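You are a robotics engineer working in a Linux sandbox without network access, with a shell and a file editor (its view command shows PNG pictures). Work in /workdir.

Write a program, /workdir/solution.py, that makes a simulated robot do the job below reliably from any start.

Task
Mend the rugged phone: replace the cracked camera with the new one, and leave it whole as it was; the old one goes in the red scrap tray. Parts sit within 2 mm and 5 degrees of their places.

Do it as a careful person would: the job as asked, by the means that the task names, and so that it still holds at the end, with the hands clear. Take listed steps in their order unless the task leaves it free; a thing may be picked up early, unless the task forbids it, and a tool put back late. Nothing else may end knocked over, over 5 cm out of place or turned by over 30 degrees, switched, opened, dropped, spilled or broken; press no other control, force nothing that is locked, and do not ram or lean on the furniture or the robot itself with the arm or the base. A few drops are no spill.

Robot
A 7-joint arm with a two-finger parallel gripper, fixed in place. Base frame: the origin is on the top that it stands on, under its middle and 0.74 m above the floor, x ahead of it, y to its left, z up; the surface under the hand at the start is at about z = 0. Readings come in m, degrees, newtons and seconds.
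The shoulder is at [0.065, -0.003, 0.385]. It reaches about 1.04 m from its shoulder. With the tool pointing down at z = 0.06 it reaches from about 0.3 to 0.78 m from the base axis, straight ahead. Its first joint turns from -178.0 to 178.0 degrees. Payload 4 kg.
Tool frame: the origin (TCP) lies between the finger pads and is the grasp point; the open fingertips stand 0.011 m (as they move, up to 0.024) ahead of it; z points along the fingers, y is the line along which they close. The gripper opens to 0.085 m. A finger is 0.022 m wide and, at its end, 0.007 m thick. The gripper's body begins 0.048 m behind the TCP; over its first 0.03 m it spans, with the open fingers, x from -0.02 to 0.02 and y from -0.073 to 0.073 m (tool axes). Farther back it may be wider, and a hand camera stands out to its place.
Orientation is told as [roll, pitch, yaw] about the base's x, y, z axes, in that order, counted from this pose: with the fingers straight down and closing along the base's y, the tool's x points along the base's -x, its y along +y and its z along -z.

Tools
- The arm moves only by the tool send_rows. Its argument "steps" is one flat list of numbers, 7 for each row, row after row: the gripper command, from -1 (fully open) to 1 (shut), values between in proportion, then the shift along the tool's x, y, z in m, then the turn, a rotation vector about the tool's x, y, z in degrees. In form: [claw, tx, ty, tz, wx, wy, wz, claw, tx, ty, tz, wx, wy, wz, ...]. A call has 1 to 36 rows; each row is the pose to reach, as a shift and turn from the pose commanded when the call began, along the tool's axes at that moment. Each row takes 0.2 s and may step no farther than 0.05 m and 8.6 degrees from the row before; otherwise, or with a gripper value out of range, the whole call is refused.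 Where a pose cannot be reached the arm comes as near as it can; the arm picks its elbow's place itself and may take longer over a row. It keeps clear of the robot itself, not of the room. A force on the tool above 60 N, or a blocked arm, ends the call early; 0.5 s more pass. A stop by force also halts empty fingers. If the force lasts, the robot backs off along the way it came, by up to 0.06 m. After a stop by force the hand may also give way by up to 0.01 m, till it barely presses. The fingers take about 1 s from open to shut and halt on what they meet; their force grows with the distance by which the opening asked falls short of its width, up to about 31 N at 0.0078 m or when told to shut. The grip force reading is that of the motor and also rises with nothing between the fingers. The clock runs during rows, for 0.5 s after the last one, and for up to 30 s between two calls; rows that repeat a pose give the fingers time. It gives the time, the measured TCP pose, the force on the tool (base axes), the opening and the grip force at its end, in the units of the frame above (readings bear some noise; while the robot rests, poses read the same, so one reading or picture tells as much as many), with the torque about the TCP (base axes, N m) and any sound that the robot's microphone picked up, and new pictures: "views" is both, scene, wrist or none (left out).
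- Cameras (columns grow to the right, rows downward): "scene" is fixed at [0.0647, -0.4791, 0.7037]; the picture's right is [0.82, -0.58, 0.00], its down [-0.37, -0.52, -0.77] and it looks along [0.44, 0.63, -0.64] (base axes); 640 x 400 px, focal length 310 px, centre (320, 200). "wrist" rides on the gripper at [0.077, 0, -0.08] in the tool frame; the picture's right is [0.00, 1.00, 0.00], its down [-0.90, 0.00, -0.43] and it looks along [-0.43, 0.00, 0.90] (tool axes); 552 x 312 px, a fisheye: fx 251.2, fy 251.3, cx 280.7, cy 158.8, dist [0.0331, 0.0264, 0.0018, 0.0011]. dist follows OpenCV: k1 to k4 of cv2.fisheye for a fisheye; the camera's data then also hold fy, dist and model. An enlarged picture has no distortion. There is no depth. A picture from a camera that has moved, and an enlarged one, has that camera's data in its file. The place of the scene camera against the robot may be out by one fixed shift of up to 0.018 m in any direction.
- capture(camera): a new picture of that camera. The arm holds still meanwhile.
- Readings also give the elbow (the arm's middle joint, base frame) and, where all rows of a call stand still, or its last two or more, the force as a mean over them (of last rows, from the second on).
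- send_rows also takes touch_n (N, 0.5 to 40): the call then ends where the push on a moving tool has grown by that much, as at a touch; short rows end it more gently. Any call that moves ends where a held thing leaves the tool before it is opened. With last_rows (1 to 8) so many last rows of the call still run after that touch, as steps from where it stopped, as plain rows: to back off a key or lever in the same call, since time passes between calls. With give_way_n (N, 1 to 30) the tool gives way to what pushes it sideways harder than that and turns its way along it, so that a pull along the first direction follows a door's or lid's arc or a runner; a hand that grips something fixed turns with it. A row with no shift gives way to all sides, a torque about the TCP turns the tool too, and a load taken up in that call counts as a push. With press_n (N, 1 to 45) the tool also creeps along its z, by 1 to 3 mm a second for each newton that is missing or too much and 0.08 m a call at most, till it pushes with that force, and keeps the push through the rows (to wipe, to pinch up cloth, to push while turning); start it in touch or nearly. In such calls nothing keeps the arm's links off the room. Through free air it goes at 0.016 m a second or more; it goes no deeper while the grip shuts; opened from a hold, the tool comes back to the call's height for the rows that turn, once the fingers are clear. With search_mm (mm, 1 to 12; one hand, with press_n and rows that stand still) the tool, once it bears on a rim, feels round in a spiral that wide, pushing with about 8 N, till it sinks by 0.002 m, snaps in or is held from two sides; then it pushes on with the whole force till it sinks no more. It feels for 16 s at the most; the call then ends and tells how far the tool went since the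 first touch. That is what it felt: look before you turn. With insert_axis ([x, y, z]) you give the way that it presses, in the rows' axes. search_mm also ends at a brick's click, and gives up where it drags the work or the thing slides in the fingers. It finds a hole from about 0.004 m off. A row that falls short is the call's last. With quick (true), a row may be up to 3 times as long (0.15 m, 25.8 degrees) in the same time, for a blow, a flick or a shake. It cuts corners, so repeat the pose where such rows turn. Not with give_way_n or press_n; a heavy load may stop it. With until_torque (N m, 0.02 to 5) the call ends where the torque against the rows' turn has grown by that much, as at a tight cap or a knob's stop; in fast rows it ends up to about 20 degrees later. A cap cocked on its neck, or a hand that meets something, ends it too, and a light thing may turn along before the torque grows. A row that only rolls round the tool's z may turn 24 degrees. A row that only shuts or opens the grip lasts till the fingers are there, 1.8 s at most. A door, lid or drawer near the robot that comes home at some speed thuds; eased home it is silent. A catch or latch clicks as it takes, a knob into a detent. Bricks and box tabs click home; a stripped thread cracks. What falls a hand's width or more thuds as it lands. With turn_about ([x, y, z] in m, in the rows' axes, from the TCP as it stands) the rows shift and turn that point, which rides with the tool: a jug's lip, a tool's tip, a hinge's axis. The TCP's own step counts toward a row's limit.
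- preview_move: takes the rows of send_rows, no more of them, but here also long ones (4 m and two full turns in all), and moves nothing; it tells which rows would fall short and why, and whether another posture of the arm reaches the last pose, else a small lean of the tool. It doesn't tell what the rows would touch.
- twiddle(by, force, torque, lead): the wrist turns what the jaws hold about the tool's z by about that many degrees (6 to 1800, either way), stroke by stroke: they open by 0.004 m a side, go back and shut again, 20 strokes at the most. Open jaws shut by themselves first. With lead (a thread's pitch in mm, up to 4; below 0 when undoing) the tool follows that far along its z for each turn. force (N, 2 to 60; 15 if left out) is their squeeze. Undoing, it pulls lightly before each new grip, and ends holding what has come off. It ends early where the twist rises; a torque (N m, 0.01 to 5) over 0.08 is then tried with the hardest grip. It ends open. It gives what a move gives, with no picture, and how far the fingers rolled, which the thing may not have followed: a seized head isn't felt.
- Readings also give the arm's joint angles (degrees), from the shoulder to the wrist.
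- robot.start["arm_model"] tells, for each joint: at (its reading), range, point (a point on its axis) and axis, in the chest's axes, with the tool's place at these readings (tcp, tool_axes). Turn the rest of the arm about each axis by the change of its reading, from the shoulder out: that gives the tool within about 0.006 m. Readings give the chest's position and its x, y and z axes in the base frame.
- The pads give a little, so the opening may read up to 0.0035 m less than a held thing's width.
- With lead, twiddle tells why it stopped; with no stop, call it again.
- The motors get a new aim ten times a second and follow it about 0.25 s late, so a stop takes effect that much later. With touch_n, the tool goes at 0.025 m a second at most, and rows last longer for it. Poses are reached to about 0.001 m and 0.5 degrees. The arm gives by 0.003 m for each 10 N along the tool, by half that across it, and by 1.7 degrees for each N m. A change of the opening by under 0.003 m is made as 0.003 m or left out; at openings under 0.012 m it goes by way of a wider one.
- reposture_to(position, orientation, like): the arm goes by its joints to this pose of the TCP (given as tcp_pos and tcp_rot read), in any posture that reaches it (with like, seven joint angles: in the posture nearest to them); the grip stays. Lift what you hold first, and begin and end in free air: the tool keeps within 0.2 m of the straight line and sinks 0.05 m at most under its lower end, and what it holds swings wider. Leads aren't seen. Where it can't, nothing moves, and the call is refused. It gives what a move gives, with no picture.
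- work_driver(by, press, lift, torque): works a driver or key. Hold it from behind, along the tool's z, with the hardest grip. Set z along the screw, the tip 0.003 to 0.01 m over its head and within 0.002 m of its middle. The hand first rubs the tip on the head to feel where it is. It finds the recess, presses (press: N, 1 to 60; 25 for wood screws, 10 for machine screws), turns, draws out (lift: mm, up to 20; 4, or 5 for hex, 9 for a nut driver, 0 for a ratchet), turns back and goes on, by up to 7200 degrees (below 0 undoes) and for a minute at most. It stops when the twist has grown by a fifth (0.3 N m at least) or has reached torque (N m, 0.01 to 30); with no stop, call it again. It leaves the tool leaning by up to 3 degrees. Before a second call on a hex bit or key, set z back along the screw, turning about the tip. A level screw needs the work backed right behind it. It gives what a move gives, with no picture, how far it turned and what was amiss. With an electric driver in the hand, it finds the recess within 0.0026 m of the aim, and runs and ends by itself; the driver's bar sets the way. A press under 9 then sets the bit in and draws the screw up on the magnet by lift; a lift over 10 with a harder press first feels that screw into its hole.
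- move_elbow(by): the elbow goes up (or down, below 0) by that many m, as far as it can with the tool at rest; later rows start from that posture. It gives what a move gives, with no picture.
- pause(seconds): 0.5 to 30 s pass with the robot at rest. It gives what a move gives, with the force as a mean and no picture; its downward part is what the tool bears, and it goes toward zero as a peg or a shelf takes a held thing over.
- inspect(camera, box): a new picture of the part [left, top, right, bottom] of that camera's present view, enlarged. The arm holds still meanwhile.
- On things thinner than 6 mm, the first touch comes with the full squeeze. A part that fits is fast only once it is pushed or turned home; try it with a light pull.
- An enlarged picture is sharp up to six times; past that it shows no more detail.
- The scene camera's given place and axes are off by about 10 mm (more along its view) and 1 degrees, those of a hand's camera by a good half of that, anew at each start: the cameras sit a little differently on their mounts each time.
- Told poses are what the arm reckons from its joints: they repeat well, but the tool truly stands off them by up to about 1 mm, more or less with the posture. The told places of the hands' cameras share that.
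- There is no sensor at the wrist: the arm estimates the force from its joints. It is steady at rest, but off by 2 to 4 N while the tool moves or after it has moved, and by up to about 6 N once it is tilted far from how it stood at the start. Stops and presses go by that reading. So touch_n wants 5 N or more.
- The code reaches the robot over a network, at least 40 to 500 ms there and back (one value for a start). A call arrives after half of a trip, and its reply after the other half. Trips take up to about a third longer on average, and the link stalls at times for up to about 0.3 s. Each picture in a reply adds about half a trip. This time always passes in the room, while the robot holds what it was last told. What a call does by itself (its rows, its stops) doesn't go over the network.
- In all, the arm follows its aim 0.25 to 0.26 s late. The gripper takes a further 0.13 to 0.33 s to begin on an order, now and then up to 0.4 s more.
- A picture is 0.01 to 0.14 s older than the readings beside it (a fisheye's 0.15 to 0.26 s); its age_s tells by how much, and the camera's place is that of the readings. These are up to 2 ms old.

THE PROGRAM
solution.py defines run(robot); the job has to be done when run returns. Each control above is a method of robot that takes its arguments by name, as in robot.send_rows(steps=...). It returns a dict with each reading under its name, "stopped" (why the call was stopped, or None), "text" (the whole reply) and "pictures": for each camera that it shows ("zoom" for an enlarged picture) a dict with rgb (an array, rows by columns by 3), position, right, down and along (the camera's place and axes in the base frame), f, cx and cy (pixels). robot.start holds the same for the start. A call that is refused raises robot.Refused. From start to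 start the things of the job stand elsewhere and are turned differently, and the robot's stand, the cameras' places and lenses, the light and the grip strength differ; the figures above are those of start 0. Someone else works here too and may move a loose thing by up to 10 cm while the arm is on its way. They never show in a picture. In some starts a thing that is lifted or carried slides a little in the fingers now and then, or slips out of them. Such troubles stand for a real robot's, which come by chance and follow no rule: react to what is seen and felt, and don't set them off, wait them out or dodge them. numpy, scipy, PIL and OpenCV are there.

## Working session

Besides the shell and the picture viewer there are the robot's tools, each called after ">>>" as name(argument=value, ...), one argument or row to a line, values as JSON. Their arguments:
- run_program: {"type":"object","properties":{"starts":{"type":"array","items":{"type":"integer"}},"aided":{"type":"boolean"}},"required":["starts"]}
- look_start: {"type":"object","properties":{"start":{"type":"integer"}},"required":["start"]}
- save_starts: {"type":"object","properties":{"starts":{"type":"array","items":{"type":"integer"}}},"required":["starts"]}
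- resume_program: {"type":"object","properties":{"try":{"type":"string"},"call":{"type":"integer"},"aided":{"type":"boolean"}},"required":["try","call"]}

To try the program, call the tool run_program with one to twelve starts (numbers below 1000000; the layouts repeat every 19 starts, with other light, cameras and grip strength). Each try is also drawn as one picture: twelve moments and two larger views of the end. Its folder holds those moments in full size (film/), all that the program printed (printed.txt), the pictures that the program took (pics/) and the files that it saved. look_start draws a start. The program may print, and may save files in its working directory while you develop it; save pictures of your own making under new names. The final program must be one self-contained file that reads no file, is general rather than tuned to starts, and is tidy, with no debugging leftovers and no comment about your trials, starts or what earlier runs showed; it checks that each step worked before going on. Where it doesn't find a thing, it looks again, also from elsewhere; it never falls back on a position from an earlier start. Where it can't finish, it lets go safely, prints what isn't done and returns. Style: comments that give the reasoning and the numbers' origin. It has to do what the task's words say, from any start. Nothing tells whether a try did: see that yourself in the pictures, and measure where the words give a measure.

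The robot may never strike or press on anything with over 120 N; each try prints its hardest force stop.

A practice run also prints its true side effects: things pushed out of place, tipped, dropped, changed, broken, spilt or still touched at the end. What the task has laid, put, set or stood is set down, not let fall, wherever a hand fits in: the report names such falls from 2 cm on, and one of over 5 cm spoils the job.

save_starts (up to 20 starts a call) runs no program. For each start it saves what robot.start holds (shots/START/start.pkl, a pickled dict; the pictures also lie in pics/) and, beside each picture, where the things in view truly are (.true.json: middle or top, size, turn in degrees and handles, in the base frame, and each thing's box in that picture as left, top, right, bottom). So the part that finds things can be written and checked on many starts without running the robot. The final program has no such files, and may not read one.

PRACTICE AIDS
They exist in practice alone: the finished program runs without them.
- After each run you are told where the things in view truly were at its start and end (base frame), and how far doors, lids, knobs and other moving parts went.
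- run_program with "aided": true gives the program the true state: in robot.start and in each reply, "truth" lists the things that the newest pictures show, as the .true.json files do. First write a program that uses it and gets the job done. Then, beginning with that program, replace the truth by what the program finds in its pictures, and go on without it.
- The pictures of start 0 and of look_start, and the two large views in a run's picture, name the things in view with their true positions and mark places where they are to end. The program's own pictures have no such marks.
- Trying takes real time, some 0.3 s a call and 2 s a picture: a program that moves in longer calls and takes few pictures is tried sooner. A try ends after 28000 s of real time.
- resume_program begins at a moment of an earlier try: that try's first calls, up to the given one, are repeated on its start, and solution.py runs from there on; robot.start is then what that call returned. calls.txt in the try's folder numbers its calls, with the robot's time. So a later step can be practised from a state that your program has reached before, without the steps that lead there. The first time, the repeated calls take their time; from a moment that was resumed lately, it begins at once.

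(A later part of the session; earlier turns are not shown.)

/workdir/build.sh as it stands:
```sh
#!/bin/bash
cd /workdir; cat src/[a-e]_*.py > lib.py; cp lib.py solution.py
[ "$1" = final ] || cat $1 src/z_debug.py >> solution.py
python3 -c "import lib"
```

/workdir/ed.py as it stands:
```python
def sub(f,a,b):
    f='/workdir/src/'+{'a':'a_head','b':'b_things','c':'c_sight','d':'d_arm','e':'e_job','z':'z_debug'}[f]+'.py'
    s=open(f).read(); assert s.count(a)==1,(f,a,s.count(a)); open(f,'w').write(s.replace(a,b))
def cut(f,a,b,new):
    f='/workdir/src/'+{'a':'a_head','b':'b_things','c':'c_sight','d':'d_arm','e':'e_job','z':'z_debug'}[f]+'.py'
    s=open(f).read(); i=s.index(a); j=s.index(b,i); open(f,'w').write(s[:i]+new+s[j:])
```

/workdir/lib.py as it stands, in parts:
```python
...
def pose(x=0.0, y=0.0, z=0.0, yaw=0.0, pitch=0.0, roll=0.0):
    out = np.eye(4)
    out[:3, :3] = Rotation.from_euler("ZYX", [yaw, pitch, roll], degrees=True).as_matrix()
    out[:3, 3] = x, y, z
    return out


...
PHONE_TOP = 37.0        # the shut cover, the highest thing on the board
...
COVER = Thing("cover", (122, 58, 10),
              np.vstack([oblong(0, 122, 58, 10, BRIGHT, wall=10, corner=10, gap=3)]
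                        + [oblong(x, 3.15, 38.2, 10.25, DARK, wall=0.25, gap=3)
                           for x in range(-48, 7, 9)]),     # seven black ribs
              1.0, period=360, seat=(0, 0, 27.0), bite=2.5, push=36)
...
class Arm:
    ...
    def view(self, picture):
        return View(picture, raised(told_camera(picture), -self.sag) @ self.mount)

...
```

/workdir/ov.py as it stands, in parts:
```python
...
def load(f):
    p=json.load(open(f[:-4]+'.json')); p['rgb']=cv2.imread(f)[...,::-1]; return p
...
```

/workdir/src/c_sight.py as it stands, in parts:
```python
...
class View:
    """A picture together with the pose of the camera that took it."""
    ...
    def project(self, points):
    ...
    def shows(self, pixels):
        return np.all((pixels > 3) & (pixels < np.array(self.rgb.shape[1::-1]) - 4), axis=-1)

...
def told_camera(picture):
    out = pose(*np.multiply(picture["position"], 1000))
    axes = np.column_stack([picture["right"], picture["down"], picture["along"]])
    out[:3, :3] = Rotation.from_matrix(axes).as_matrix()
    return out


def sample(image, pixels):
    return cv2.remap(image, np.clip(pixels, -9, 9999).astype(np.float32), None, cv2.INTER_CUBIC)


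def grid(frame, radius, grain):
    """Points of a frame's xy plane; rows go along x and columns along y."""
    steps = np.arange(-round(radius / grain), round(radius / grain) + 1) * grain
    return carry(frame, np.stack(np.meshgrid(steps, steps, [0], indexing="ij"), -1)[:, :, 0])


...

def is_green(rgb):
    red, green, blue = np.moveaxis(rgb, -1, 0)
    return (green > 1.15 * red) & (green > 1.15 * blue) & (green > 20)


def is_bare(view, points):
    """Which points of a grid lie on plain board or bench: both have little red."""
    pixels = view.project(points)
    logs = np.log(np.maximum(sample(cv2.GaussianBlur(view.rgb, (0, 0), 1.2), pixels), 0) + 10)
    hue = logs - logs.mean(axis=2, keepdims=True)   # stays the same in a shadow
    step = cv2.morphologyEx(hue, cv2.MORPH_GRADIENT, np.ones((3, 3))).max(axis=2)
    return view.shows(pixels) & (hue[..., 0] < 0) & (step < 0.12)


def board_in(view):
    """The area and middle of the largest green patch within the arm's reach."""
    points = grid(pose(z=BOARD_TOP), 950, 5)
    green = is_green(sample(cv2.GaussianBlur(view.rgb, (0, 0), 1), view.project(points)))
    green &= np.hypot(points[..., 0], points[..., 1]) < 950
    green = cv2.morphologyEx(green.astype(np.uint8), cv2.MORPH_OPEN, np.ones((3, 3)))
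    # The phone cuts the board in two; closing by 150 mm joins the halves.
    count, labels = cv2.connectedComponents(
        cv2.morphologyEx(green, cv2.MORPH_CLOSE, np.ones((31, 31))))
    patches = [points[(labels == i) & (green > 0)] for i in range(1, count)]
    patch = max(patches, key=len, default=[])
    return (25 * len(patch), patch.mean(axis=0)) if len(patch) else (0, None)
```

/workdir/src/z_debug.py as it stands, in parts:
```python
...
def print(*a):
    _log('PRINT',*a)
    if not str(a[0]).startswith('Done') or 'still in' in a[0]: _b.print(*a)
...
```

View /workdir/v/a.png

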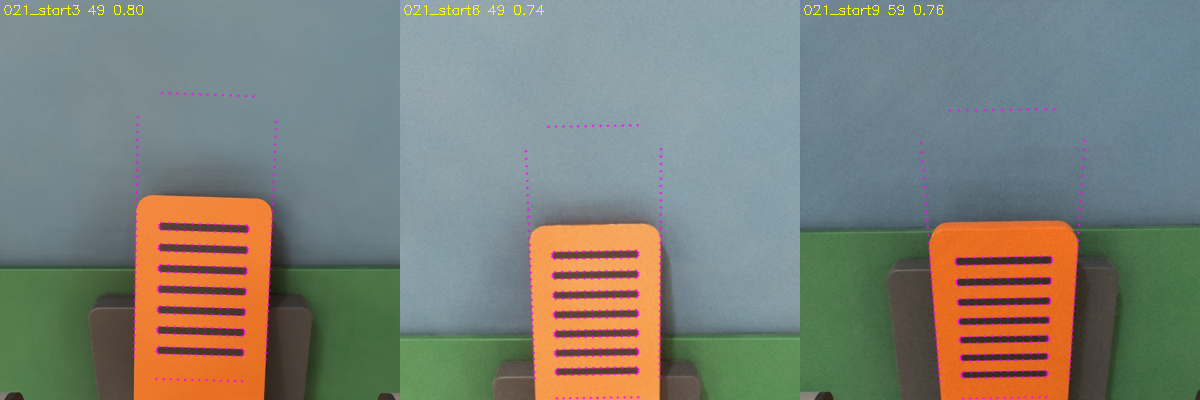

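>>> run_program(
  starts=[1001,2002,3003,4004,5005,6006,7007,8008,9009,10010,11011,12012],
)

```text
start 1001: the program ran to its end; ended at 242 s after 171 calls; force stops 0; side effects: none; picture: runs/022_start1001/film.png
truly, at the start (base frame, m): clamped phone middle [0.256, 0.552, 0.019], turned -96.0 degrees; new camera middle [0.311, 0.652, 0.017], turned -96.0 degrees; camera guard middle [0.294, 0.548, 0.031], turned -96.0 degrees; rugged cover middle [0.256, 0.552, 0.032], turned -96.0 degrees; cracked camera middle [0.294, 0.548, 0.03], turned -96.0 degrees; scrap top [0.281, 0.399, 0.009], turned -96.0 degrees; green job board middle [0.256, 0.552, 0.007], turned -96.0 degrees; red scrap tray middle [0.281, 0.399, 0.015], turned -96.0 degrees; leaflet middle [0.491, 0.502, 0.133], turned -90.0 degrees; long battery middle [0.303, 0.23, 0.016], turned -90.0 degrees; new screen middle [0.23, 0.155, 0.016], turned -90.0 degrees
truly, at the end (base frame, m): clamped phone middle [0.257, 0.553, 0.019], turned -96.0 degrees; new camera middle [0.294, 0.549, 0.03], turned -96.0 degrees; camera guard middle [0.294, 0.549, 0.031], turned -96.0 degrees; rugged cover middle [0.257, 0.553, 0.032], turned -96.0 degrees; cracked camera middle [0.281, 0.4, 0.012], turned -96.0 degrees; scrap top [0.281, 0.399, 0.009], turned -96.0 degrees; red scrap tray middle [0.281, 0.399, 0.015], turned -96.0 degrees; green job board middle [0.256, 0.553, 0.007], turned -96.0 degrees; long battery middle [0.303, 0.23, 0.016], turned -90.0 degrees; leaflet middle [0.491, 0.502, 0.133], turned -90.0 degrees; new screen middle [0.23, 0.155, 0.016], turned -90.0 degrees; red silicone pad middle [0.377, 0.155, 0.017], turned -90.0 degrees; parts board middle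 [0.303, 0.137, 0.007], turned -90.0 degrees; blue silicone pad middle [0.23, 0.065, 0.016], turned -90.0 degrees; open handset middle [0.377, 0.065, 0.017], turned -90.0 degrees
Done: seeing that the cracked camera is still in the tray.

start 2002: the program ran to its end; ended at 287 s after 195 calls; force stops 0; side effects: none; picture: runs/022_start2002/film.png
truly, at the start (base frame, m): clamped phone middle [0.563, -0.184, 0.019], turned -162.0 degrees; new camera middle [0.677, -0.195, 0.017], turned -162.0 degrees; camera guard middle [0.575, -0.22, 0.031], turned -162.0 degrees; rugged cover middle [0.563, -0.184, 0.032], turned -162.0 degrees; scrap top [0.432, -0.268, 0.009], turned -162.0 degrees; red scrap tray middle [0.432, -0.268, 0.015], turned -162.0 degrees; long battery middle [0.28, -0.253, 0.016], turned -180.0 degrees; leaflet middle [0.657, -0.46, 0.133], turned 179.0 degrees; green job board middle [0.563, -0.184, 0.007], turned -162.0 degrees; red silicone pad middle [0.205, -0.327, 0.017], turned -180.0 degrees; new screen middle [0.205, -0.18, 0.016], turned -180.0 degrees; parts board middle [0.187, -0.253, 0.007], turned -180.0 degrees; open handset middle [0.115, -0.327, 0.017], turned 180.0 degrees; blue silicone pad middle [0.115, -0.18, 0.016], turned -180.0 degrees
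truly, at the end (base frame, m): clamped phone middle [0.564, -0.184, 0.019], turned -162.0 degrees; new camera middle [0.576, -0.221, 0.03], turned -162.0 degrees; camera guard middle [0.576, -0.221, 0.031], turned -162.0 degrees; rugged cover middle [0.564, -0.184, 0.032], turned -163.0 degrees; cracked camera middle [0.433, -0.268, 0.012], turned -162.0 degrees; scrap top [0.433, -0.268, 0.009], turned -162.0 degrees; red scrap tray middle [0.433, -0.268, 0.015], turned -162.0 degrees; long battery middle [0.28, -0.253, 0.016], turned -180.0 degrees; green job board middle [0.564, -0.184, 0.007], turned -162.0 degrees; red silicone pad middle [0.205, -0.327, 0.017], turned -180.0 degrees; new screen middle [0.205, -0.18, 0.016], turned -180.0 degrees; parts board middle [0.187, -0.253, 0.007], turned -180.0 degrees; leaflet middle [0.657, -0.46, 0.133], turned 179.0 degrees; open handset middle [0.115, -0.327, 0.017], turned 180.0 degrees; blue silicone pad middle [0.115, -0.18, 0.016], turned -180.0 degrees
Once more, since the part slipped out of the fingers.
Done: seeing that the cracked camera is still in the tray.

start 3003: the program ran to its end; ended at 256 s after 176 calls; force stops 0; side effects: none; picture: runs/022_start3003/film.png
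truly, at the start (base frame, m): clamped phone middle [0.613, 0.258, 0.019], turned -132.0 degrees; new camera middle [0.717, 0.305, 0.017], turned -132.0 degrees; rugged cover middle [0.613, 0.258, 0.032], turned -132.0 degrees; scrap top [0.542, 0.12, 0.009], turned -132.0 degrees
truly, at the end (base frame, m): clamped phone middle [0.615, 0.259, 0.019], turned -132.0 degrees; new camera middle [0.643, 0.233, 0.03], turned -132.0 degrees; camera guard middle [0.643, 0.233, 0.031], turned -132.0 degrees; rugged cover middle [0.615, 0.259, 0.032], turned -132.0 degrees; cracked camera middle [0.542, 0.121, 0.012], turned -133.0 degrees; scrap top [0.542, 0.12, 0.009], turned -132.0 degrees; red scrap tray middle [0.542, 0.12, 0.015], turned -132.0 degrees; long battery middle [0.448, 0.019, 0.016], turned -135.0 degrees; green job board middle [0.614, 0.258, 0.007], turned -132.0 degrees; new screen middle [0.343, 0.018, 0.016], turned -135.0 degrees; red silicone pad middle [0.447, -0.086, 0.017], turned -135.0 degrees; parts board middle [0.382, -0.047, 0.007], turned -135.0 degrees; leaflet middle [0.849, 0.086, 0.133], turned -131.0 degrees; blue silicone pad middle [0.279, -0.046, 0.016], turned -135.0 degrees; open handset middle [0.383, -0.15, 0.017], turned -135.0 degrees
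Done: seeing that the cracked camera is still in the tray.

start 4004: the program ran to its end; ended at 334 s after 175 calls; force stops 0; side effects: none; picture: runs/022_start4004/film.png
truly, at the start (base frame, m): clamped phone middle [0.601, -0.238, 0.019], turned -178.0 degrees; new camera middle [0.707, -0.28, 0.017], turned -178.0 degrees; camera guard middle [0.602, -0.276, 0.031], turned -178.0 degrees; rugged cover middle [0.601, -0.238, 0.032], turned -178.0 degrees; cracked camera middle [0.602, -0.276, 0.03], turned -178.0 degrees; scrap top [0.745, -0.187, 0.009], turned 16.0 degrees; red silicone pad middle [0.205, -0.327, 0.017], turned 180.0 degrees; leaflet middle [-0.005, -0.514, 0.133], turned 180.0 degrees; open handset middle [0.115, -0.327, 0.017], turned 180.0 degrees; parts board middle [0.187, -0.253, 0.007], turned 180.0 degrees; long battery middle [0.28, -0.253, 0.016], turned 180.0 degrees; new screen middle [0.205, -0.18, 0.016], turned 180.0 degrees; blue silicone pad middle [0.115, -0.18, 0.016], turned 180.0 degrees; press base middle [-0.005, -0.245, 0.025], turned 180.0 degrees; leaflet middle [0.553, -0.511, 0.133], turned -178.0 degrees
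truly, at the end (base frame, m): clamped phone middle [0.602, -0.239, 0.019], turned -178.0 degrees; new camera middle [0.604, -0.277, 0.03], turned -178.0 degrees; camera guard middle [0.604, -0.277, 0.031], turned -178.0 degrees; rugged cover middle [0.602, -0.239, 0.032], turned -178.0 degrees; cracked camera middle [0.747, -0.186, 0.012], turned -178.0 degrees; scrap top [0.746, -0.187, 0.009], turned 16.0 degrees; red scrap tray middle [0.746, -0.187, 0.015], turned 16.0 degrees; green job board middle [0.601, -0.239, 0.007], turned -178.0 degrees; leaflet middle [0.553, -0.511, 0.133], turned -178.0 degrees
Done: seeing that the cracked camera is still in the tray.

start 5005: the program ran to its end; ended at 255 s after 176 calls; force stops 0; side effects: none; picture: runs/022_start5005/film.png
truly, at the start (base frame, m): clamped phone middle [0.515, 0.258, 0.019], turned -141.0 degrees; new camera middle [0.625, 0.288, 0.017], turned -141.0 degrees; camera guard middle [0.539, 0.228, 0.031], turned -141.0 degrees; rugged cover middle [0.515, 0.258, 0.032], turned -141.0 degrees; cracked camera middle [0.539, 0.228, 0.03], turned -141.0 degrees; scrap top [0.423, 0.133, 0.009], turned -141.0 degrees; green job board middle [0.515, 0.258, 0.007], turned -141.0 degrees; red scrap tray middle [0.423, 0.133, 0.015], turned -141.0 degrees; leaflet middle [0.751, 0.123, 0.133], turned -144.0 degrees; long battery middle [0.377, 0.019, 0.016], turned -135.0 degrees
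truly, at the end (base frame, m): clamped phone middle [0.516, 0.258, 0.019], turned -141.0 degrees; new camera middle [0.539, 0.229, 0.03], turned -141.0 degrees; camera guard middle [0.539, 0.229, 0.031], turned -141.0 degrees; rugged cover middle [0.516, 0.258, 0.032], turned -141.0 degrees; cracked camera middle [0.424, 0.133, 0.012], turned -141.0 degrees; scrap top [0.423, 0.133, 0.009], turned -141.0 degrees; red scrap tray middle [0.423, 0.133, 0.015], turned -141.0 degrees; long battery middle [0.377, 0.019, 0.016], turned -135.0 degrees; green job board middle [0.515, 0.258, 0.007], turned -141.0 degrees; new screen middle [0.272, 0.018, 0.016], turned -135.0 degrees; parts board middle [0.311, -0.047, 0.007], turned -135.0 degrees; red silicone pad middle [0.376, -0.086, 0.017], turned -135.0 degrees; blue silicone pad middle [0.209, -0.046, 0.016], turned -135.0 degrees; leaflet middle [0.751, 0.123, 0.133], turned -144.0 degrees; open handset middle [0.313, -0.15, 0.017], turned -135.0 degrees; press base middle [0.17, -0.177, 0.025], turned -135.0 degrees
Done: seeing that the cracked camera is still in the tray.

start 6006: the program ran to its end; ended at 309 s after 192 calls; force stops 0; side effects: none; picture: runs/022_start6006/film.png
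truly, at the start (base frame, m): clamped phone middle [0.666, 0.276, 0.019], turned -125.0 degrees; new camera middle [0.763, 0.337, 0.017], turned -125.0 degrees; rugged cover middle [0.666, 0.276, 0.032], turned -125.0 degrees; scrap top [0.613, 0.13, 0.009], turned -125.0 degrees
truly, at the end (base frame, m): clamped phone middle [0.667, 0.277, 0.019], turned -125.0 degrees; new camera middle [0.698, 0.255, 0.03], turned -124.0 degrees; camera guard middle [0.698, 0.255, 0.031], turned -125.0 degrees; rugged cover middle [0.667, 0.277, 0.032], turned -125.0 degrees; cracked camera middle [0.614, 0.131, 0.012], turned -125.0 degrees; scrap top [0.614, 0.131, 0.009], turned -125.0 degrees; red scrap tray middle [0.614, 0.131, 0.015], turned -125.0 degrees; long battery middle [0.483, 0.054, 0.016], turned -135.0 degrees; green job board middle [0.666, 0.277, 0.007], turned -125.0 degrees; red silicone pad middle [0.482, -0.051, 0.017], turned -135.0 degrees; leaflet middle [0.864, 0.094, 0.133], turned -134.0 degrees; new screen middle [0.378, 0.053, 0.016], turned -135.0 degrees; parts board middle [0.417, -0.011, 0.007], turned -135.0 degrees; open handset middle [0.419, -0.115, 0.017], turned -135.0 degrees; blue silicone pad middle [0.315, -0.011, 0.016], turned -135.0 degrees
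Done: seeing that the cracked camera is still in the tray.

start 7007: the program ran to its end; ended at 300 s after 178 calls; force stops 0; side effects: none; picture: runs/022_start7007/film.png
truly, at the start (base frame, m): clamped phone middle [0.614, 0.247, 0.019], turned -143.0 degrees; new camera middle [0.725, 0.273, 0.017], turned -143.0 degrees; camera guard middle [0.637, 0.216, 0.031], turned -143.0 degrees; rugged cover middle [0.614, 0.247, 0.032], turned -143.0 degrees; scrap top [0.518, 0.125, 0.009], turned -143.0 degrees; leaflet middle [0.43, -0.367, 0.133], turned -135.0 degrees; red silicone pad middle [0.447, -0.086, 0.017], turned -135.0 degrees; open handset middle [0.383, -0.15, 0.017], turned -135.0 degrees; parts board middle [0.382, -0.047, 0.007], turned -135.0 degrees; long battery middle [0.448, 0.019, 0.016], turned -135.0 degrees; new screen middle [0.343, 0.018, 0.016], turned -135.0 degrees; blue silicone pad middle [0.279, -0.046, 0.016], turned -135.0 degrees; press base middle [0.24, -0.177, 0.025], turned -135.0 degrees; red scrap tray middle [0.518, 0.125, 0.015], turned -143.0 degrees
truly, at the end (base frame, m): clamped phone middle [0.615, 0.247, 0.019], turned -143.0 degrees; new camera middle [0.638, 0.216, 0.03], turned -143.0 degrees; camera guard middle [0.638, 0.216, 0.031], turned -144.0 degrees; rugged cover middle [0.615, 0.247, 0.032], turned -143.0 degrees; cracked camera middle [0.518, 0.125, 0.012], turned -144.0 degrees; scrap top [0.518, 0.125, 0.009], turned -143.0 degrees; red scrap tray middle [0.518, 0.125, 0.015], turned -143.0 degrees; long battery middle [0.448, 0.019, 0.016], turned -135.0 degrees; green job board middle [0.615, 0.247, 0.007], turned -143.0 degrees; new screen middle [0.343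, 0.018, 0.016], turned -135.0 degrees; red silicone pad middle [0.447, -0.086, 0.017], turned -135.0 degrees; parts board middle [0.382, -0.047, 0.007], turned -135.0 degrees; leaflet middle [0.833, 0.092, 0.133], turned -138.0 degrees; blue silicone pad middle [0.279, -0.046, 0.016], turned -135.0 degrees; open handset middle [0.383, -0.15, 0.017], turned -135.0 degrees; press base middle [0.24, -0.177, 0.025], turned -135.0 degrees
Done: seeing that the cracked camera is still in the tray.

start 8008: the program ran to its end; ended at 373 s after 218 calls; force stops 0; side effects: none; picture: runs/022_start8008/film.png
truly, at the start (base frame, m): clamped phone middle [0.668, 0.33, 0.019], turned -124.0 degrees; new camera middle [0.764, 0.391, 0.017], turned -124.0 degrees; camera guard middle [0.699, 0.308, 0.031], turned -124.0 degrees; rugged cover middle [0.668, 0.33, 0.032], turned -124.0 degrees; scrap top [0.616, 0.183, 0.009], turned -124.0 degrees
truly, at the end (base frame, m): clamped phone middle [0.669, 0.33, 0.019], turned -124.0 degrees; new camera middle [0.701, 0.309, 0.03], turned -124.0 degrees; camera guard middle [0.701, 0.309, 0.031], turned -124.0 degrees; rugged cover middle [0.669, 0.33, 0.032], turned -124.0 degrees; cracked camera middle [0.616, 0.183, 0.012], turned -124.0 degrees; scrap top [0.617, 0.184, 0.009], turned -124.0 degrees; red scrap tray middle [0.617, 0.184, 0.015], turned -124.0 degrees; green job board middle [0.669, 0.33, 0.007], turned -124.0 degrees; long battery middle [0.483, 0.054, 0.016], turned -135.0 degrees; leaflet middle [0.863, 0.11, 0.133], turned -144.0 degrees; new screen middle [0.378, 0.053, 0.016], turned -135.0 degrees; red silicone pad middle [0.482, -0.051, 0.017], turned -135.0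 degrees; parts board middle [0.417, -0.011, 0.007], turned -135.0 degrees; blue silicone pad middle [0.315, -0.011, 0.016], turned -135.0 degrees; open handset middle [0.419, -0.115, 0.017], turned -135.0 degrees
Done: seeing that the cracked camera is still in the tray.

start 9009: the program ran to its end; ended at 66 s after 47 calls; force stops 0; side effects: none; picture: runs/022_start9009/film.png
truly, at the start (base frame, m): clamped phone middle [0.207, 0.574, 0.019], turned -88.0 degrees; rugged cover middle [0.207, 0.574, 0.032], turned -88.0 degrees; scrap top [0.253, 0.425, 0.009], turned -88.0 degrees; green job board middle [0.207, 0.574, 0.007], turned -88.0 degrees; red scrap tray middle [0.253, 0.425, 0.015], turned -88.0 degrees; new screen middle [0.18, 0.205, 0.016], turned -90.0 degrees; long battery middle [0.253, 0.28, 0.016], turned -90.0 degrees
truly, at the end (base frame, m): clamped phone middle [0.207, 0.574, 0.019], turned -88.0 degrees; rugged cover middle [0.207, 0.574, 0.032], turned -88.0 degrees; scrap top [0.253, 0.425, 0.009], turned -88.0 degrees
Once more, since a pose was out of reach.
Once more, since a pose was out of reach.
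Once more, since a pose was out of reach.
Once more, since a pose was out of reach.
Once more, since a pose was out of reach.
Once more, since a pose was out of reach.
Once more, since a pose was out of reach.
Once more, since a pose was out of reach.
Stopping, since 8 attempts failed. Not done: finding the phone and its parts, taking off the cover, taking off the guard, scrapping the cracked camera, fitting the new camera, refitting the guard, refitting the cover, seeing that the cracked camera is still in the tray.
Once more, since a pose was out of reach.
Once more, since a pose was out of reach.
Once more, since a pose was out of reach.
Once more, since a pose was out of reach.
Once more, since a pose was out of reach.
Once more, since a pose was out of reach.
Once more, since a pose was out of reach.
Once more, since a pose was out of reach.
The hand may not be clear, since 8 attempts failed.

start 10010: the program ran to its end; ended at 257 s after 176 calls; force stops 0; side effects: none; picture: runs/022_start10010/film.png
truly, at the start (base frame, m): clamped phone middle [0.565, 0.238, 0.019], turned -133.0 degrees; new camera middle [0.669, 0.285, 0.017], turned -133.0 degrees; camera guard middle [0.593, 0.212, 0.031], turned -133.0 degrees; rugged cover middle [0.565, 0.238, 0.032], turned -133.0 degrees; cracked camera middle [0.593, 0.212, 0.03], turned -133.0 degrees; scrap top [0.493, 0.1, 0.009], turned -133.0 degrees; red scrap tray middle [0.493, 0.1, 0.015], turned -133.0 degrees; leaflet middle [0.734, 0.046, 0.133], turned -135.0 degrees; green job board middle [0.565, 0.238, 0.007], turned -133.0 degrees; long battery middle [0.377, 0.019, 0.016], turned -135.0 degrees; red silicone pad middle [0.376, -0.086, 0.017], turned -135.0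 degrees; new screen middle [0.272, 0.018, 0.016], turned -135.0 degrees; parts board middle [0.311, -0.047, 0.007], turned -135.0 degrees
truly, at the end (base frame, m): clamped phone middle [0.566, 0.238, 0.019], turned -133.0 degrees; new camera middle [0.594, 0.213, 0.03], turned -133.0 degrees; camera guard middle [0.594, 0.213, 0.031], turned -133.0 degrees; rugged cover middle [0.566, 0.238, 0.032], turned -133.0 degrees; cracked camera middle [0.494, 0.101, 0.012], turned -133.0 degrees; scrap top [0.494, 0.101, 0.009], turned -133.0 degrees; red scrap tray middle [0.494, 0.101, 0.015], turned -133.0 degrees; long battery middle [0.377, 0.019, 0.016], turned -135.0 degrees; green job board middle [0.566, 0.238, 0.007], turned -133.0 degrees; leaflet middle [0.734, 0.046, 0.133], turned -135.0 degrees; red silicone pad middle [0.376, -0.086, 0.017], turned -135.0 degrees; new screen middle [0.272, 0.018, 0.016], turned -135.0 degrees; parts board middle [0.311, -0.047, 0.007], turned -135.0 degrees; open handset middle [0.313, -0.15, 0.017], turned -135.0 degrees; blue silicone pad middle [0.209, -0.046, 0.016], turned -135.0 degrees
Done: seeing that the cracked camera is still in the tray.

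start 11011: the program ran to its end; ended at 239 s after 171 calls; force stops 0; side effects: none; picture: runs/022_start11011/film.png
truly, at the start (base frame, m): clamped phone middle [0.569, 0.165, 0.019], turned -132.0 degrees; new camera middle [0.673, 0.212, 0.017], turned -132.0 degrees; rugged cover middle [0.569, 0.165, 0.032], turned -132.0 degrees; scrap top [0.497, 0.027, 0.009], turned -132.0 degrees; green job board middle [0.569, 0.165, 0.007], turned -132.0 degrees
truly, at the end (base frame, m): clamped phone middle [0.569, 0.165, 0.019], turned -132.0 degrees; new camera middle [0.598, 0.14, 0.03], turned -132.0 degrees; camera guard middle [0.598, 0.14, 0.031], turned -132.0 degrees; rugged cover middle [0.569, 0.165, 0.032], turned -132.0 degrees; cracked camera middle [0.497, 0.027, 0.012], turned -132.0 degrees; scrap top [0.498, 0.027, 0.009], turned -132.0 degrees; red scrap tray middle [0.498, 0.027, 0.015], turned -132.0 degrees; green job board middle [0.569, 0.165, 0.007], turned -132.0 degrees; long battery middle [0.342, -0.087, 0.016], turned -135.0 degrees; leaflet middle [0.694, -0.082, 0.133], turned -138.0 degrees; red silicone pad middle [0.341, -0.192, 0.017], turned -135.0 degrees; new screen middle [0.237, -0.088, 0.016], turned -135.0 degrees; parts board middle [0.276, -0.153, 0.007], turned -135.0 degrees; open handset middle [0.277, -0.256, 0.017], turned -135.0 degrees; blue silicone pad middle [0.173, -0.152, 0.016], turned -135.0 degrees
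Done: seeing that the cracked camera is still in the tray.

start 12012: the program ran to its end; ended at 282 s after 188 calls; force stops 0; side effects: none; picture: runs/022_start12012/film.png
truly, at the start (base frame, m): clamped phone middle [0.561, -0.183, 0.019], turned -162.0 degrees; new camera middle [0.675, -0.194, 0.017], turned -162.0 degrees; camera guard middle [0.573, -0.22, 0.031], turned -162.0 degrees; rugged cover middle [0.561, -0.183, 0.032], turned -162.0 degrees; scrap top [0.431, -0.267, 0.009], turned -162.0 degrees; green job board middle [0.561, -0.183, 0.007], turned -162.0 degrees; red scrap tray middle [0.431, -0.267, 0.015], turned -162.0 degrees
truly, at the end (base frame, m): clamped phone middle [0.562, -0.184, 0.019], turned -162.0 degrees; new camera middle [0.574, -0.22, 0.03], turned -162.0 degrees; camera guard middle [0.574, -0.22, 0.031], turned -162.0 degrees; rugged cover middle [0.562, -0.184, 0.032], turned -162.0 degrees; cracked camera middle [0.432, -0.267, 0.012], turned -162.0 degrees; scrap top [0.431, -0.267, 0.009], turned -162.0 degrees; red scrap tray middle [0.431, -0.267, 0.015], turned -162.0 degrees; long battery middle [0.28, -0.253, 0.016], turned -180.0 degrees; green job board middle [0.562, -0.184, 0.007], turned -162.0 degrees; red silicone pad middle [0.205, -0.327, 0.017], turned -180.0 degrees; new screen middle [0.205, -0.18, 0.016], turned -180.0 degrees; leaflet middle [0.618, -0.473, 0.133], turned -175.0 degrees; parts board middle [0.187, -0.253, 0.007], turned -180.0 degrees; open handset middle [0.115, -0.327, 0.017], turned 180.0 degrees; blue silicone pad middle [0.115, -0.18, 0.016], turned -180.0 degrees
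Once more, since the cover is no longer where it was.
Done: seeing that the cracked camera is still in the tray.
```

```bash
cd /workdir && head -40 runs/022_start9009/log.txt | cut -c1-170; sed -n '1,12p' runs/022_start9009/calls.txt | cut -c1-250; grep -B10 -A16 slipped runs/022_start2002/log.txt | cut -c1-190
```

```text
== survey
== find_phone
1 send 3  t 1.2 [-13.4 460.1 322.8 -0.1 0.1 0.1] F [0.1, 0.1, 0.1] w 85.1 j4,7 89.4 78.6   
2 send 22  t 9.8 [-502.8 -120.4 303.8 115.3 -0.1 -0.1] F [2.1, 0.0, 1.2] w 85.1 j4,7 64.3 68.1   
3 send 6  t 11.4 [-547.4 -172.8 301.4 125.9 0.3 0.0] F [0.8, -0.6, 1.2] w 85.1 j4,7 47.1 82.5   REACH
PRINT Once more, since a pose was out of reach.
== recover
4 send 3  t 13.5 [-546.6 -173.7 301.5 125.9 0.3 -0.1] F [0.8, -0.1, 2.3] w 85.1 j4,7 47.2 82.4   
== survey
== find_phone
5 send 3  t 14.8 [-546.6 -173.7 301.7 125.9 0.3 0.0] F [0.8, -0.1, 2.3] w 85.1 j4,7 47.2 82.4   
6 send 4  t 15.8 [-546.7 -173.7 301.7 125.9 0.3 0.0] F [0.8, -0.1, 2.2] w 85.1 j4,7 47.2 82.4   REACH
PRINT Once more, since a pose was out of reach.
== recover
7 send 3  t 17.2 [-546.7 -173.7 301.7 125.9 0.3 0.0] F [0.9, 0.0, 2.1] w 85.1 j4,7 47.2 82.4   
== survey
== find_phone
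8 send 3  t 18.5 [-546.7 -173.7 301.7 125.9 0.3 0.0] F [0.8, 0.0, 2.2] w 85.1 j4,7 47.2 82.4   
9 send 4  t 19.6 [-547.9 -173.8 301.5 125.9 0.4 0.4] F [1.8, -0.7, 1.6] w 85.1 j4,7 47.5 82.3   REACH
PRINT Once more, since a pose was out of reach.
== recover
10 send 3  t 20.9 [-548.0 -173.8 301.6 125.9 0.4 0.4] F [2.0, -0.7, 1.6] w 85.1 j4,7 47.5 82.3   
== survey
== find_phone
11 send 3  t 22.2 [-548.0 -173.8 301.6 125.9 0.4 0.4] F [1.9, -0.7, 1.7] w 85.1 j4,7 47.5 82.3   
12 send 4  t 23.2 [-549.2 -173.9 301.6 125.9 0.4 0.4] F [1.4, -0.4, 1.6] w 85.1 j4,7 47.0 82.7   REACH
PRINT Once more, since a pose was out of reach.
== recover
13 send 3  t 24.6 [-549.2 -173.8 301.8 125.9 0.4 0.4] F [1.4, -0.5, 1.5] w 85.1 j4,7 47.0 82.6   
== survey
== find_phone
14 send 3  t 25.9 [-549.2 -173.8 301.7 125.9 0.4 0.4] F [1.4, -0.5, 1.5] w 85.1 j4,7 47.0 82.6   
15 send 4  t 27.0 [-551.0 -174.0 302.0 125.9 0.4 0.4] F [1.2, -0.4, 1.2] w 85.1 j4,7 46.5 83.0   REACH
PRINT Once more, since a pose was out of reach.
== recover
16 send 3  t 28.4 [-551.0 -174.0 301.9 125.9 0.4 0.4] F [1.2, -0.3, 1.2] w 85.1 j4,7 46.5 83.0   
== survey
== find_phone
17 send 3  t 29.7 [-551.0 -174.0 301.9 125.9 0.4 0.4] F [1.1, -0.2, 1.2] w 85.1 j4,7 46.5 83.0   
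18 send 4  t 30.7 [-551.4 -173.3 302.0 125.9 0.5 0.9] F [0.2, -0.5, 1.3] w 85.1 j4,7 47.1 82.8   REACH
1 1.2 s send_rows
2 9.8 s send_rows
3 11.4 s send_rows
4 13.5 s send_rows
5 14.8 s send_rows
6 15.8 s send_rows
7 17.2 s send_rows
8 18.5 s send_rows
9 19.6 s send_rows
10 20.9 s send_rows
11 22.2 s send_rows
12 23.2 s send_rows
147 send 4  t 213.2 [-188.3 -0.3 65.7 -0.1 -0.1 -0.2] F [-1.3, -0.8, 1.3] w 85.2 j4,7 105.4 58.3   
148 send 2  t 214.8 [-188.3 -0.3 65.7 -0.1 -0.1 -0.2] F [-1.3, -1.1, 1.2] w 66.0 j4,7 105.4 58.3   
149    see cover [0.94, 0.71, 0.72] [-188.34 -0.38 -0.14 -0.04 0.06 0.10]  r8 0.1s
150 send 13 {'touch_n': 8} t 218.2 [-188.4 0.3 21.5 -0.1 -0.1 -0.3] F [-0.8, -1.7, 1.1] w 66.0 j4,7 104.7 54.3   
151 send 2  t 220.1 [-187.6 0.0 21.9 0.0 0.0 0.1] F [-0.5, -1.7, 0.7] w 58.1 j4,7 105.0 54.2   
152 send 9  t 222.4 [-188.6 -0.1 34.1 0.0 0.0 0.1] F [-0.8, -1.3, 0.7] w 58.1 j4,7 105.3 55.2   
153    see cover [0.93, 0.69, 0.67] [-188.77 0.52 11.85 -0.01 0.04 0.06] hand [-0.20 0.57 -22.21 -0.04 0.04 -0.04] r10 0.1s
154    see cover [0.94, 0.68, 0.67] [-188.77 0.54 11.83 -0.00 0.05 0.07] hand [-0.21 0.59 -22.23 -0.03 0.05 -0.03] r10 0.1s
155 send 6  t 224.5 [-187.9 -0.1 64.7 0.0 0.0 0.1] F [-1.4, -0.6, -0.1] w 58.1 j4,7 105.6 58.0   
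156 send 12  t 226.9 [-28.8 -55.5 64.6 0.0 -0.2 -0.1] F [-0.4, 0.9, 0.6] w 19.7 j4,7 99.7 81.9 stopped in row 9: the held thing left the tool;   
PRINT Once more, since the part slipped out of the fingers.
== recover
157 send 3  t 228.1 [-29.0 -55.3 66.1 0.0 -0.3 -0.1] F [-0.6, 0.7, 0.5] w 0.0 j4,7 99.7 82.0   
== fit_in cover
== find cover
158 send 2  t 230.2 [-29.1 -55.3 66.0 0.0 -0.3 -0.1] F [-0.9, 1.0, 0.5] w 85.2 j4,7 99.7 82.0   
159 send 4  t 231.6 [-19.6 -54.5 130.3 -0.1 0.0 -0.1] F [-1.0, 0.2, 0.3] w 85.2 j4,7 97.4 88.5   
160    see cover [0.35, 0.31, 0.55, 0.32, 0.38, 0.51, 0.2, 0.07, 0.14, 0.57, 0.51, 0.45, 0.33, 0.51, 0.23, 0.2, 0.17, 0.17, 0.22, 0.16, 0.16] None  r25 4.2s
161 send 5  t 237.5 [-39.4 -55.7 200.8 -0.1 0.0 -0.1] F [-0.5, -0.5, -1.0] w 85.2 j4,7 97.3 90.0   
162    see cover [0.91, 0.67, 0.49] [-58.70 -35.54 20.37 -7.65 -2.69 27.33]  r130 2.5s
163 send 5  t 241.6 [-44.5 -35.7 129.9 -0.1 0.2 0.2] F [-0.8, -1.2, 1.1] w 85.2 j4,7 97.7 85.0   
164    see cover [0.76, 0.65, 0.6, 0.87, 0.65, 0.68] [-58.62 -35.71 20.38 -7.65 -2.53 27.55]  r25 1.2s
== pick cover
== best_grip cover
   -> best_grip [0 0 0]
165 send 6  t 245.7 [-60.3 -44.8 63.9 -7.7 -2.7 27.7] F [-1.8, -2.3, -0.1] w 85.2 j4,7 126.1 12.3   
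166 send 2  t 247.1 [-60.3 -44.8 63.9 -7.7 -2.7 27.7] F [-1.9, -2.4, -0.1] w 66.5 j4,7 126.1 12.3   
```

View /workdir/runs/022_start9009/film.png

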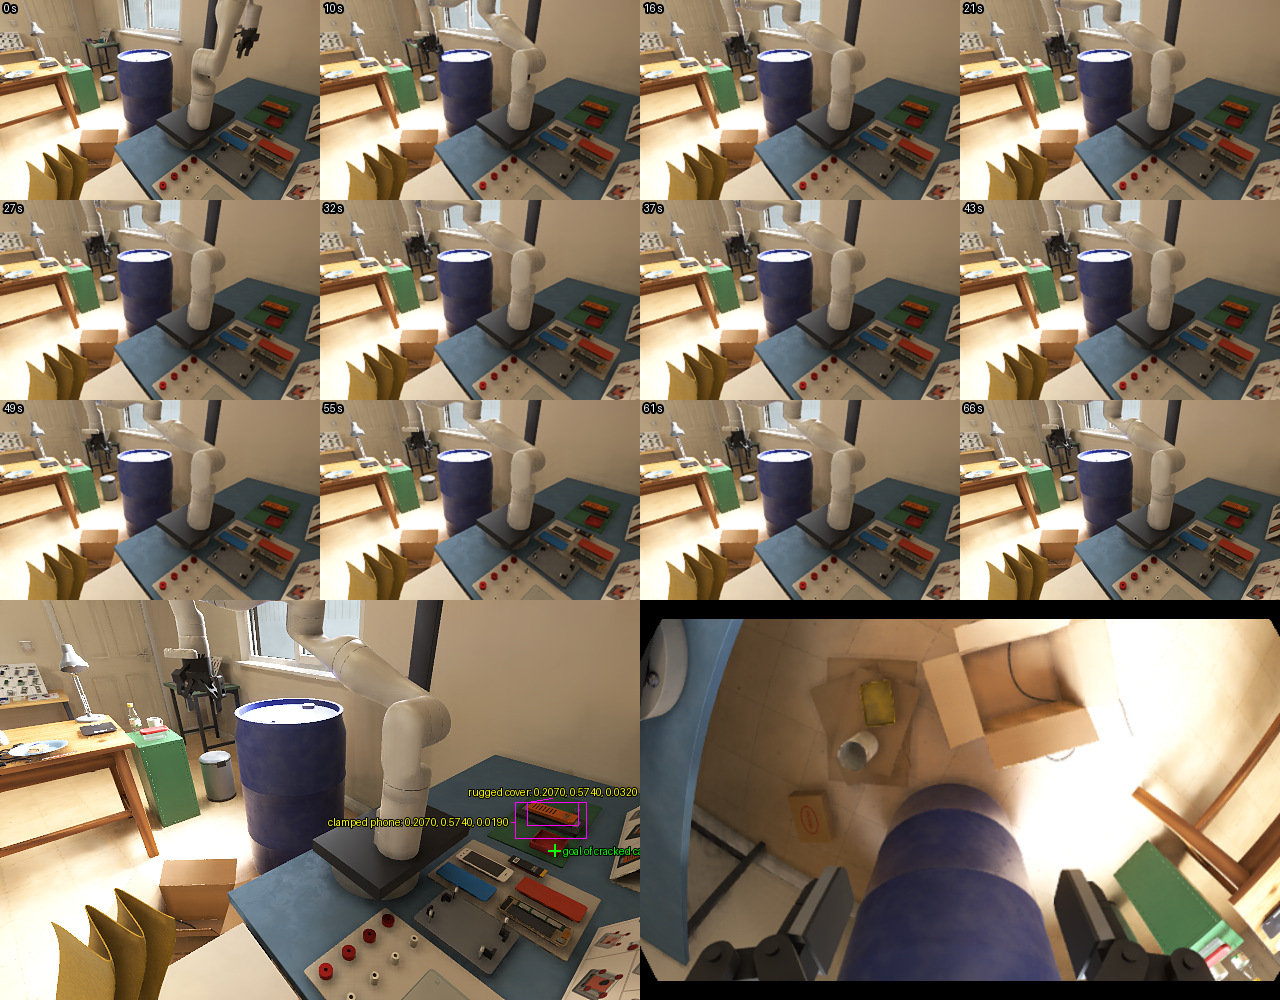

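>>> save_starts(
  starts=[9009,500,501,502,503,504,505,506,507,508,509,510,511,512,513,514,515,516,517,518],
)

```text
shots/9009: start.pkl, pics/000_scene.true.json, pics/000_wrist.true.json
shots/500: start.pkl, pics/000_scene.true.json, pics/000_wrist.true.json
shots/501: start.pkl, pics/000_scene.true.json, pics/000_wrist.true.json
shots/502: start.pkl, pics/000_scene.true.json, pics/000_wrist.true.json
shots/503: start.pkl, pics/000_scene.true.json, pics/000_wrist.true.json
shots/504: start.pkl, pics/000_scene.true.json, pics/000_wrist.true.json
shots/505: start.pkl, pics/000_scene.true.json, pics/000_wrist.true.json
shots/506: start.pkl, pics/000_scene.true.json, pics/000_wrist.true.json
shots/507: start.pkl, pics/000_scene.true.json, pics/000_wrist.true.json
shots/508: start.pkl, pics/000_scene.true.json, pics/000_wrist.true.json
shots/509: start.pkl, pics/000_scene.true.json, pics/000_wrist.true.json
shots/510: start.pkl, pics/000_scene.true.json, pics/000_wrist.true.json
shots/511: start.pkl, pics/000_scene.true.json, pics/000_wrist.true.json
shots/512: start.pkl, pics/000_scene.true.json, pics/000_wrist.true.json
shots/513: start.pkl, pics/000_scene.true.json, pics/000_wrist.true.json
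shots/514: start.pkl, pics/000_scene.true.json, pics/000_wrist.true.json
shots/515: start.pkl, pics/000_scene.true.json, pics/000_wrist.true.json
shots/516: start.pkl, pics/000_scene.true.json, pics/000_wrist.true.json
shots/517: start.pkl, pics/000_scene.true.json, pics/000_wrist.true.json
shots/518: start.pkl, pics/000_scene.true.json, pics/000_wrist.true.json
```

>>> save_starts(
  starts=[519,520,521,522,523,524,525,526,527,528,529,530,531,532,533,534,535,536,537,538],
)

```text
shots/519: start.pkl, pics/000_scene.true.json, pics/000_wrist.true.json
shots/520: start.pkl, pics/000_scene.true.json, pics/000_wrist.true.json
shots/521: start.pkl, pics/000_scene.true.json, pics/000_wrist.true.json
shots/522: start.pkl, pics/000_scene.true.json, pics/000_wrist.true.json
shots/523: start.pkl, pics/000_scene.true.json, pics/000_wrist.true.json
shots/524: start.pkl, pics/000_scene.true.json, pics/000_wrist.true.json
shots/525: start.pkl, pics/000_scene.true.json, pics/000_wrist.true.json
shots/526: start.pkl, pics/000_scene.true.json, pics/000_wrist.true.json
shots/527: start.pkl, pics/000_scene.true.json, pics/000_wrist.true.json
shots/528: start.pkl, pics/000_scene.true.json, pics/000_wrist.true.json
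shots/529: start.pkl, pics/000_scene.true.json, pics/000_wrist.true.json
shots/530: start.pkl, pics/000_scene.true.json, pics/000_wrist.true.json
shots/531: start.pkl, pics/000_scene.true.json, pics/000_wrist.true.json
shots/532: start.pkl, pics/000_scene.true.json, pics/000_wrist.true.json
shots/533: start.pkl, pics/000_scene.true.json, pics/000_wrist.true.json
shots/534: start.pkl, pics/000_scene.true.json, pics/000_wrist.true.json
shots/535: start.pkl, pics/000_scene.true.json, pics/000_wrist.true.json
shots/536: start.pkl, pics/000_scene.true.json, pics/000_wrist.true.json
shots/537: start.pkl, pics/000_scene.true.json, pics/000_wrist.true.json
shots/538: start.pkl, pics/000_scene.true.json, pics/000_wrist.true.json
```

>>> save_starts(
  starts=[539,540,541,542,543,544,545,546,547,548,549,550,551,552,553,554,555,556,557,558],
)

```text
shots/539: start.pkl, pics/000_scene.true.json, pics/000_wrist.true.json
shots/540: start.pkl, pics/000_scene.true.json, pics/000_wrist.true.json
shots/541: start.pkl, pics/000_scene.true.json, pics/000_wrist.true.json
shots/542: start.pkl, pics/000_scene.true.json, pics/000_wrist.true.json
shots/543: start.pkl, pics/000_scene.true.json, pics/000_wrist.true.json
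shots/544: start.pkl, pics/000_scene.true.json, pics/000_wrist.true.json
shots/545: start.pkl, pics/000_scene.true.json, pics/000_wrist.true.json
shots/546: start.pkl, pics/000_scene.true.json, pics/000_wrist.true.json
shots/547: start.pkl, pics/000_scene.true.json, pics/000_wrist.true.json
shots/548: start.pkl, pics/000_scene.true.json, pics/000_wrist.true.json
shots/549: start.pkl, pics/000_scene.true.json, pics/000_wrist.true.json
shots/550: start.pkl, pics/000_scene.true.json, pics/000_wrist.true.json
shots/551: start.pkl, pics/000_scene.true.json, pics/000_wrist.true.json
shots/552: start.pkl, pics/000_scene.true.json, pics/000_wrist.true.json
shots/553: start.pkl, pics/000_scene.true.json, pics/000_wrist.true.json
shots/554: start.pkl, pics/000_scene.true.json, pics/000_wrist.true.json
shots/555: start.pkl, pics/000_scene.true.json, pics/000_wrist.true.json
shots/556: start.pkl, pics/000_scene.true.json, pics/000_wrist.true.json
shots/557: start.pkl, pics/000_scene.true.json, pics/000_wrist.true.json
shots/558: start.pkl, pics/000_scene.true.json, pics/000_wrist.true.json
```

>>> save_starts(
  starts=[559,560,561,562,563,564,565,566,567,568,569,570,571,572,573,574,575,576,577,578],
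)

```text
shots/559: start.pkl, pics/000_scene.true.json, pics/000_wrist.true.json
shots/560: start.pkl, pics/000_scene.true.json, pics/000_wrist.true.json
shots/561: start.pkl, pics/000_scene.true.json, pics/000_wrist.true.json
shots/562: start.pkl, pics/000_scene.true.json, pics/000_wrist.true.json
shots/563: start.pkl, pics/000_scene.true.json, pics/000_wrist.true.json
shots/564: start.pkl, pics/000_scene.true.json, pics/000_wrist.true.json
shots/565: start.pkl, pics/000_scene.true.json, pics/000_wrist.true.json
shots/566: start.pkl, pics/000_scene.true.json, pics/000_wrist.true.json
shots/567: start.pkl, pics/000_scene.true.json, pics/000_wrist.true.json
shots/568: start.pkl, pics/000_scene.true.json, pics/000_wrist.true.json
shots/569: start.pkl, pics/000_scene.true.json, pics/000_wrist.true.json
shots/570: start.pkl, pics/000_scene.true.json, pics/000_wrist.true.json
shots/571: start.pkl, pics/000_scene.true.json, pics/000_wrist.true.json
shots/572: start.pkl, pics/000_scene.true.json, pics/000_wrist.true.json
shots/573: start.pkl, pics/000_scene.true.json, pics/000_wrist.true.json
shots/574: start.pkl, pics/000_scene.true.json, pics/000_wrist.true.json
shots/575: start.pkl, pics/000_scene.true.json, pics/000_wrist.true.json
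shots/576: start.pkl, pics/000_scene.true.json, pics/000_wrist.true.json
shots/577: start.pkl, pics/000_scene.true.json, pics/000_wrist.true.json
shots/578: start.pkl, pics/000_scene.true.json, pics/000_wrist.true.json
```

```bash
cd /workdir && python3 - <<'E'
from ed import *
cut('c','def is_green(rgb):','def is_bare(','')
s=open('src/c_sight.py').read(); i=s.index('def board_in(view):')
open('src/c_sight.py','w').write(s[:i]+'''def orange_on_green(view):
    """Where the cover may be, from afar: each orange patch's promise and middle.

    The promise is the area in mm2, up to the cover's own, times the share of
    green round about. So green or orange furniture alone counts for little.
    """
    cell = 5
    points = grid(pose(z=PHONE_TOP), 900, cell)     # as far as the arm reaches
    pixels = view.project(points)
    red, green, blue = cv2.split(sample(cv2.GaussianBlur(view.rgb, (0, 0), 1), pixels))
    board = (green > 1.15 * red) & (green > 1.15 * blue) & (green > 20)
    board = cv2.blur(board.astype(np.float32), (240 // cell, 240 // cell))  # the board's width
    orange = (red > 1.5 * green) & (green > 1.5 * blue) & (red > 40) & view.shows(pixels)
    orange = cv2.morphologyEx(orange.astype(np.uint8), cv2.MORPH_CLOSE, np.ones((3, 3)))   # ribs
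    count, labels = cv2.connectedComponents(orange)
    return [(min(patch.sum() * cell ** 2, np.prod(COVER.size[:2])) * board[patch].mean(),
             points[patch].mean(axis=0)) for patch in (labels == i for i in range(1, count))]


''')
E
./build.sh; cat > tb.py <<'E'
import glob,pickle,json
from lib import *
truth={}
S=sorted(glob.glob('shots/*'),key=lambda s:int(s[6:]))
for d in S:
    for f in glob.glob(d+'/pics/*.true.json'):
        J=json.load(open(f)); J=J if isinstance(J,list) else J['things']
        for t in J:
            if t['name']=='rugged cover': truth[int(d[6:])%19]=np.array(t['middle'])*1e3
for d in S:
    st=pickle.load(open(d+'/start.pkl','rb')); T=truth[int(d[6:])%19]; out=[]; al=[]
    for k,p in st['pictures'].items():
        c=[(s,np.linalg.norm(m[:2]-T[:2])) for s,m in orange_on_green(View(p,told_camera(p)))]; al+=c
        good=max([x for x in c if x[1]<80],default=(0,0)); bad=max([x for x in c if x[1]>=80],default=(0,0))
        out.append(f'{k} good {good[0]:.0f} err {good[1]:.0f} bad {bad[0]:.0f} at {bad[1]:.0f}')
    g=max([x for x in al if x[1]<80],default=(0,0)); b=max([x for x in al if x[1]>=80],default=(0,0))
    if g[0]<1500 or b[0]>300 or g[1]>45: print(d,*out,sep=' | ')
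print(len(S))
E
python3 tb.py
```

```text
Traceback (most recent call last):
  File "/workdir/tb.py", line 9, in <module>
    if t['name']=='rugged cover': truth[int(d[6:])%19]=np.array(t['middle'])*1e3
                                                                ~^^^^^^^^^^
KeyError: 'middle'
```

```bash
cd /workdir && head -c 400 shots/500/pics/000_scene.true.json
```

```text
{"time_s": 0.0, "things": [{"name": "clamped phone", "centre": [0.569, 0.261, 0.019], "size": [0.104, 0.164, 0.028], "yaw": -129.0, "tilt": 0, "foot_top_z": [0.005, 0.033], "box": [380, 235, 429, 263]}, {"name": "new camera", "centre": [0.669, 0.316, 0.017], "size": [0.026, 0.013, 0.005], "yaw": -129.0, "tilt": 0, "foot_top_z": [0.014, 0.019]}, {"name": "camera guard", "centre": [0.598, 0.238, 0.0
```

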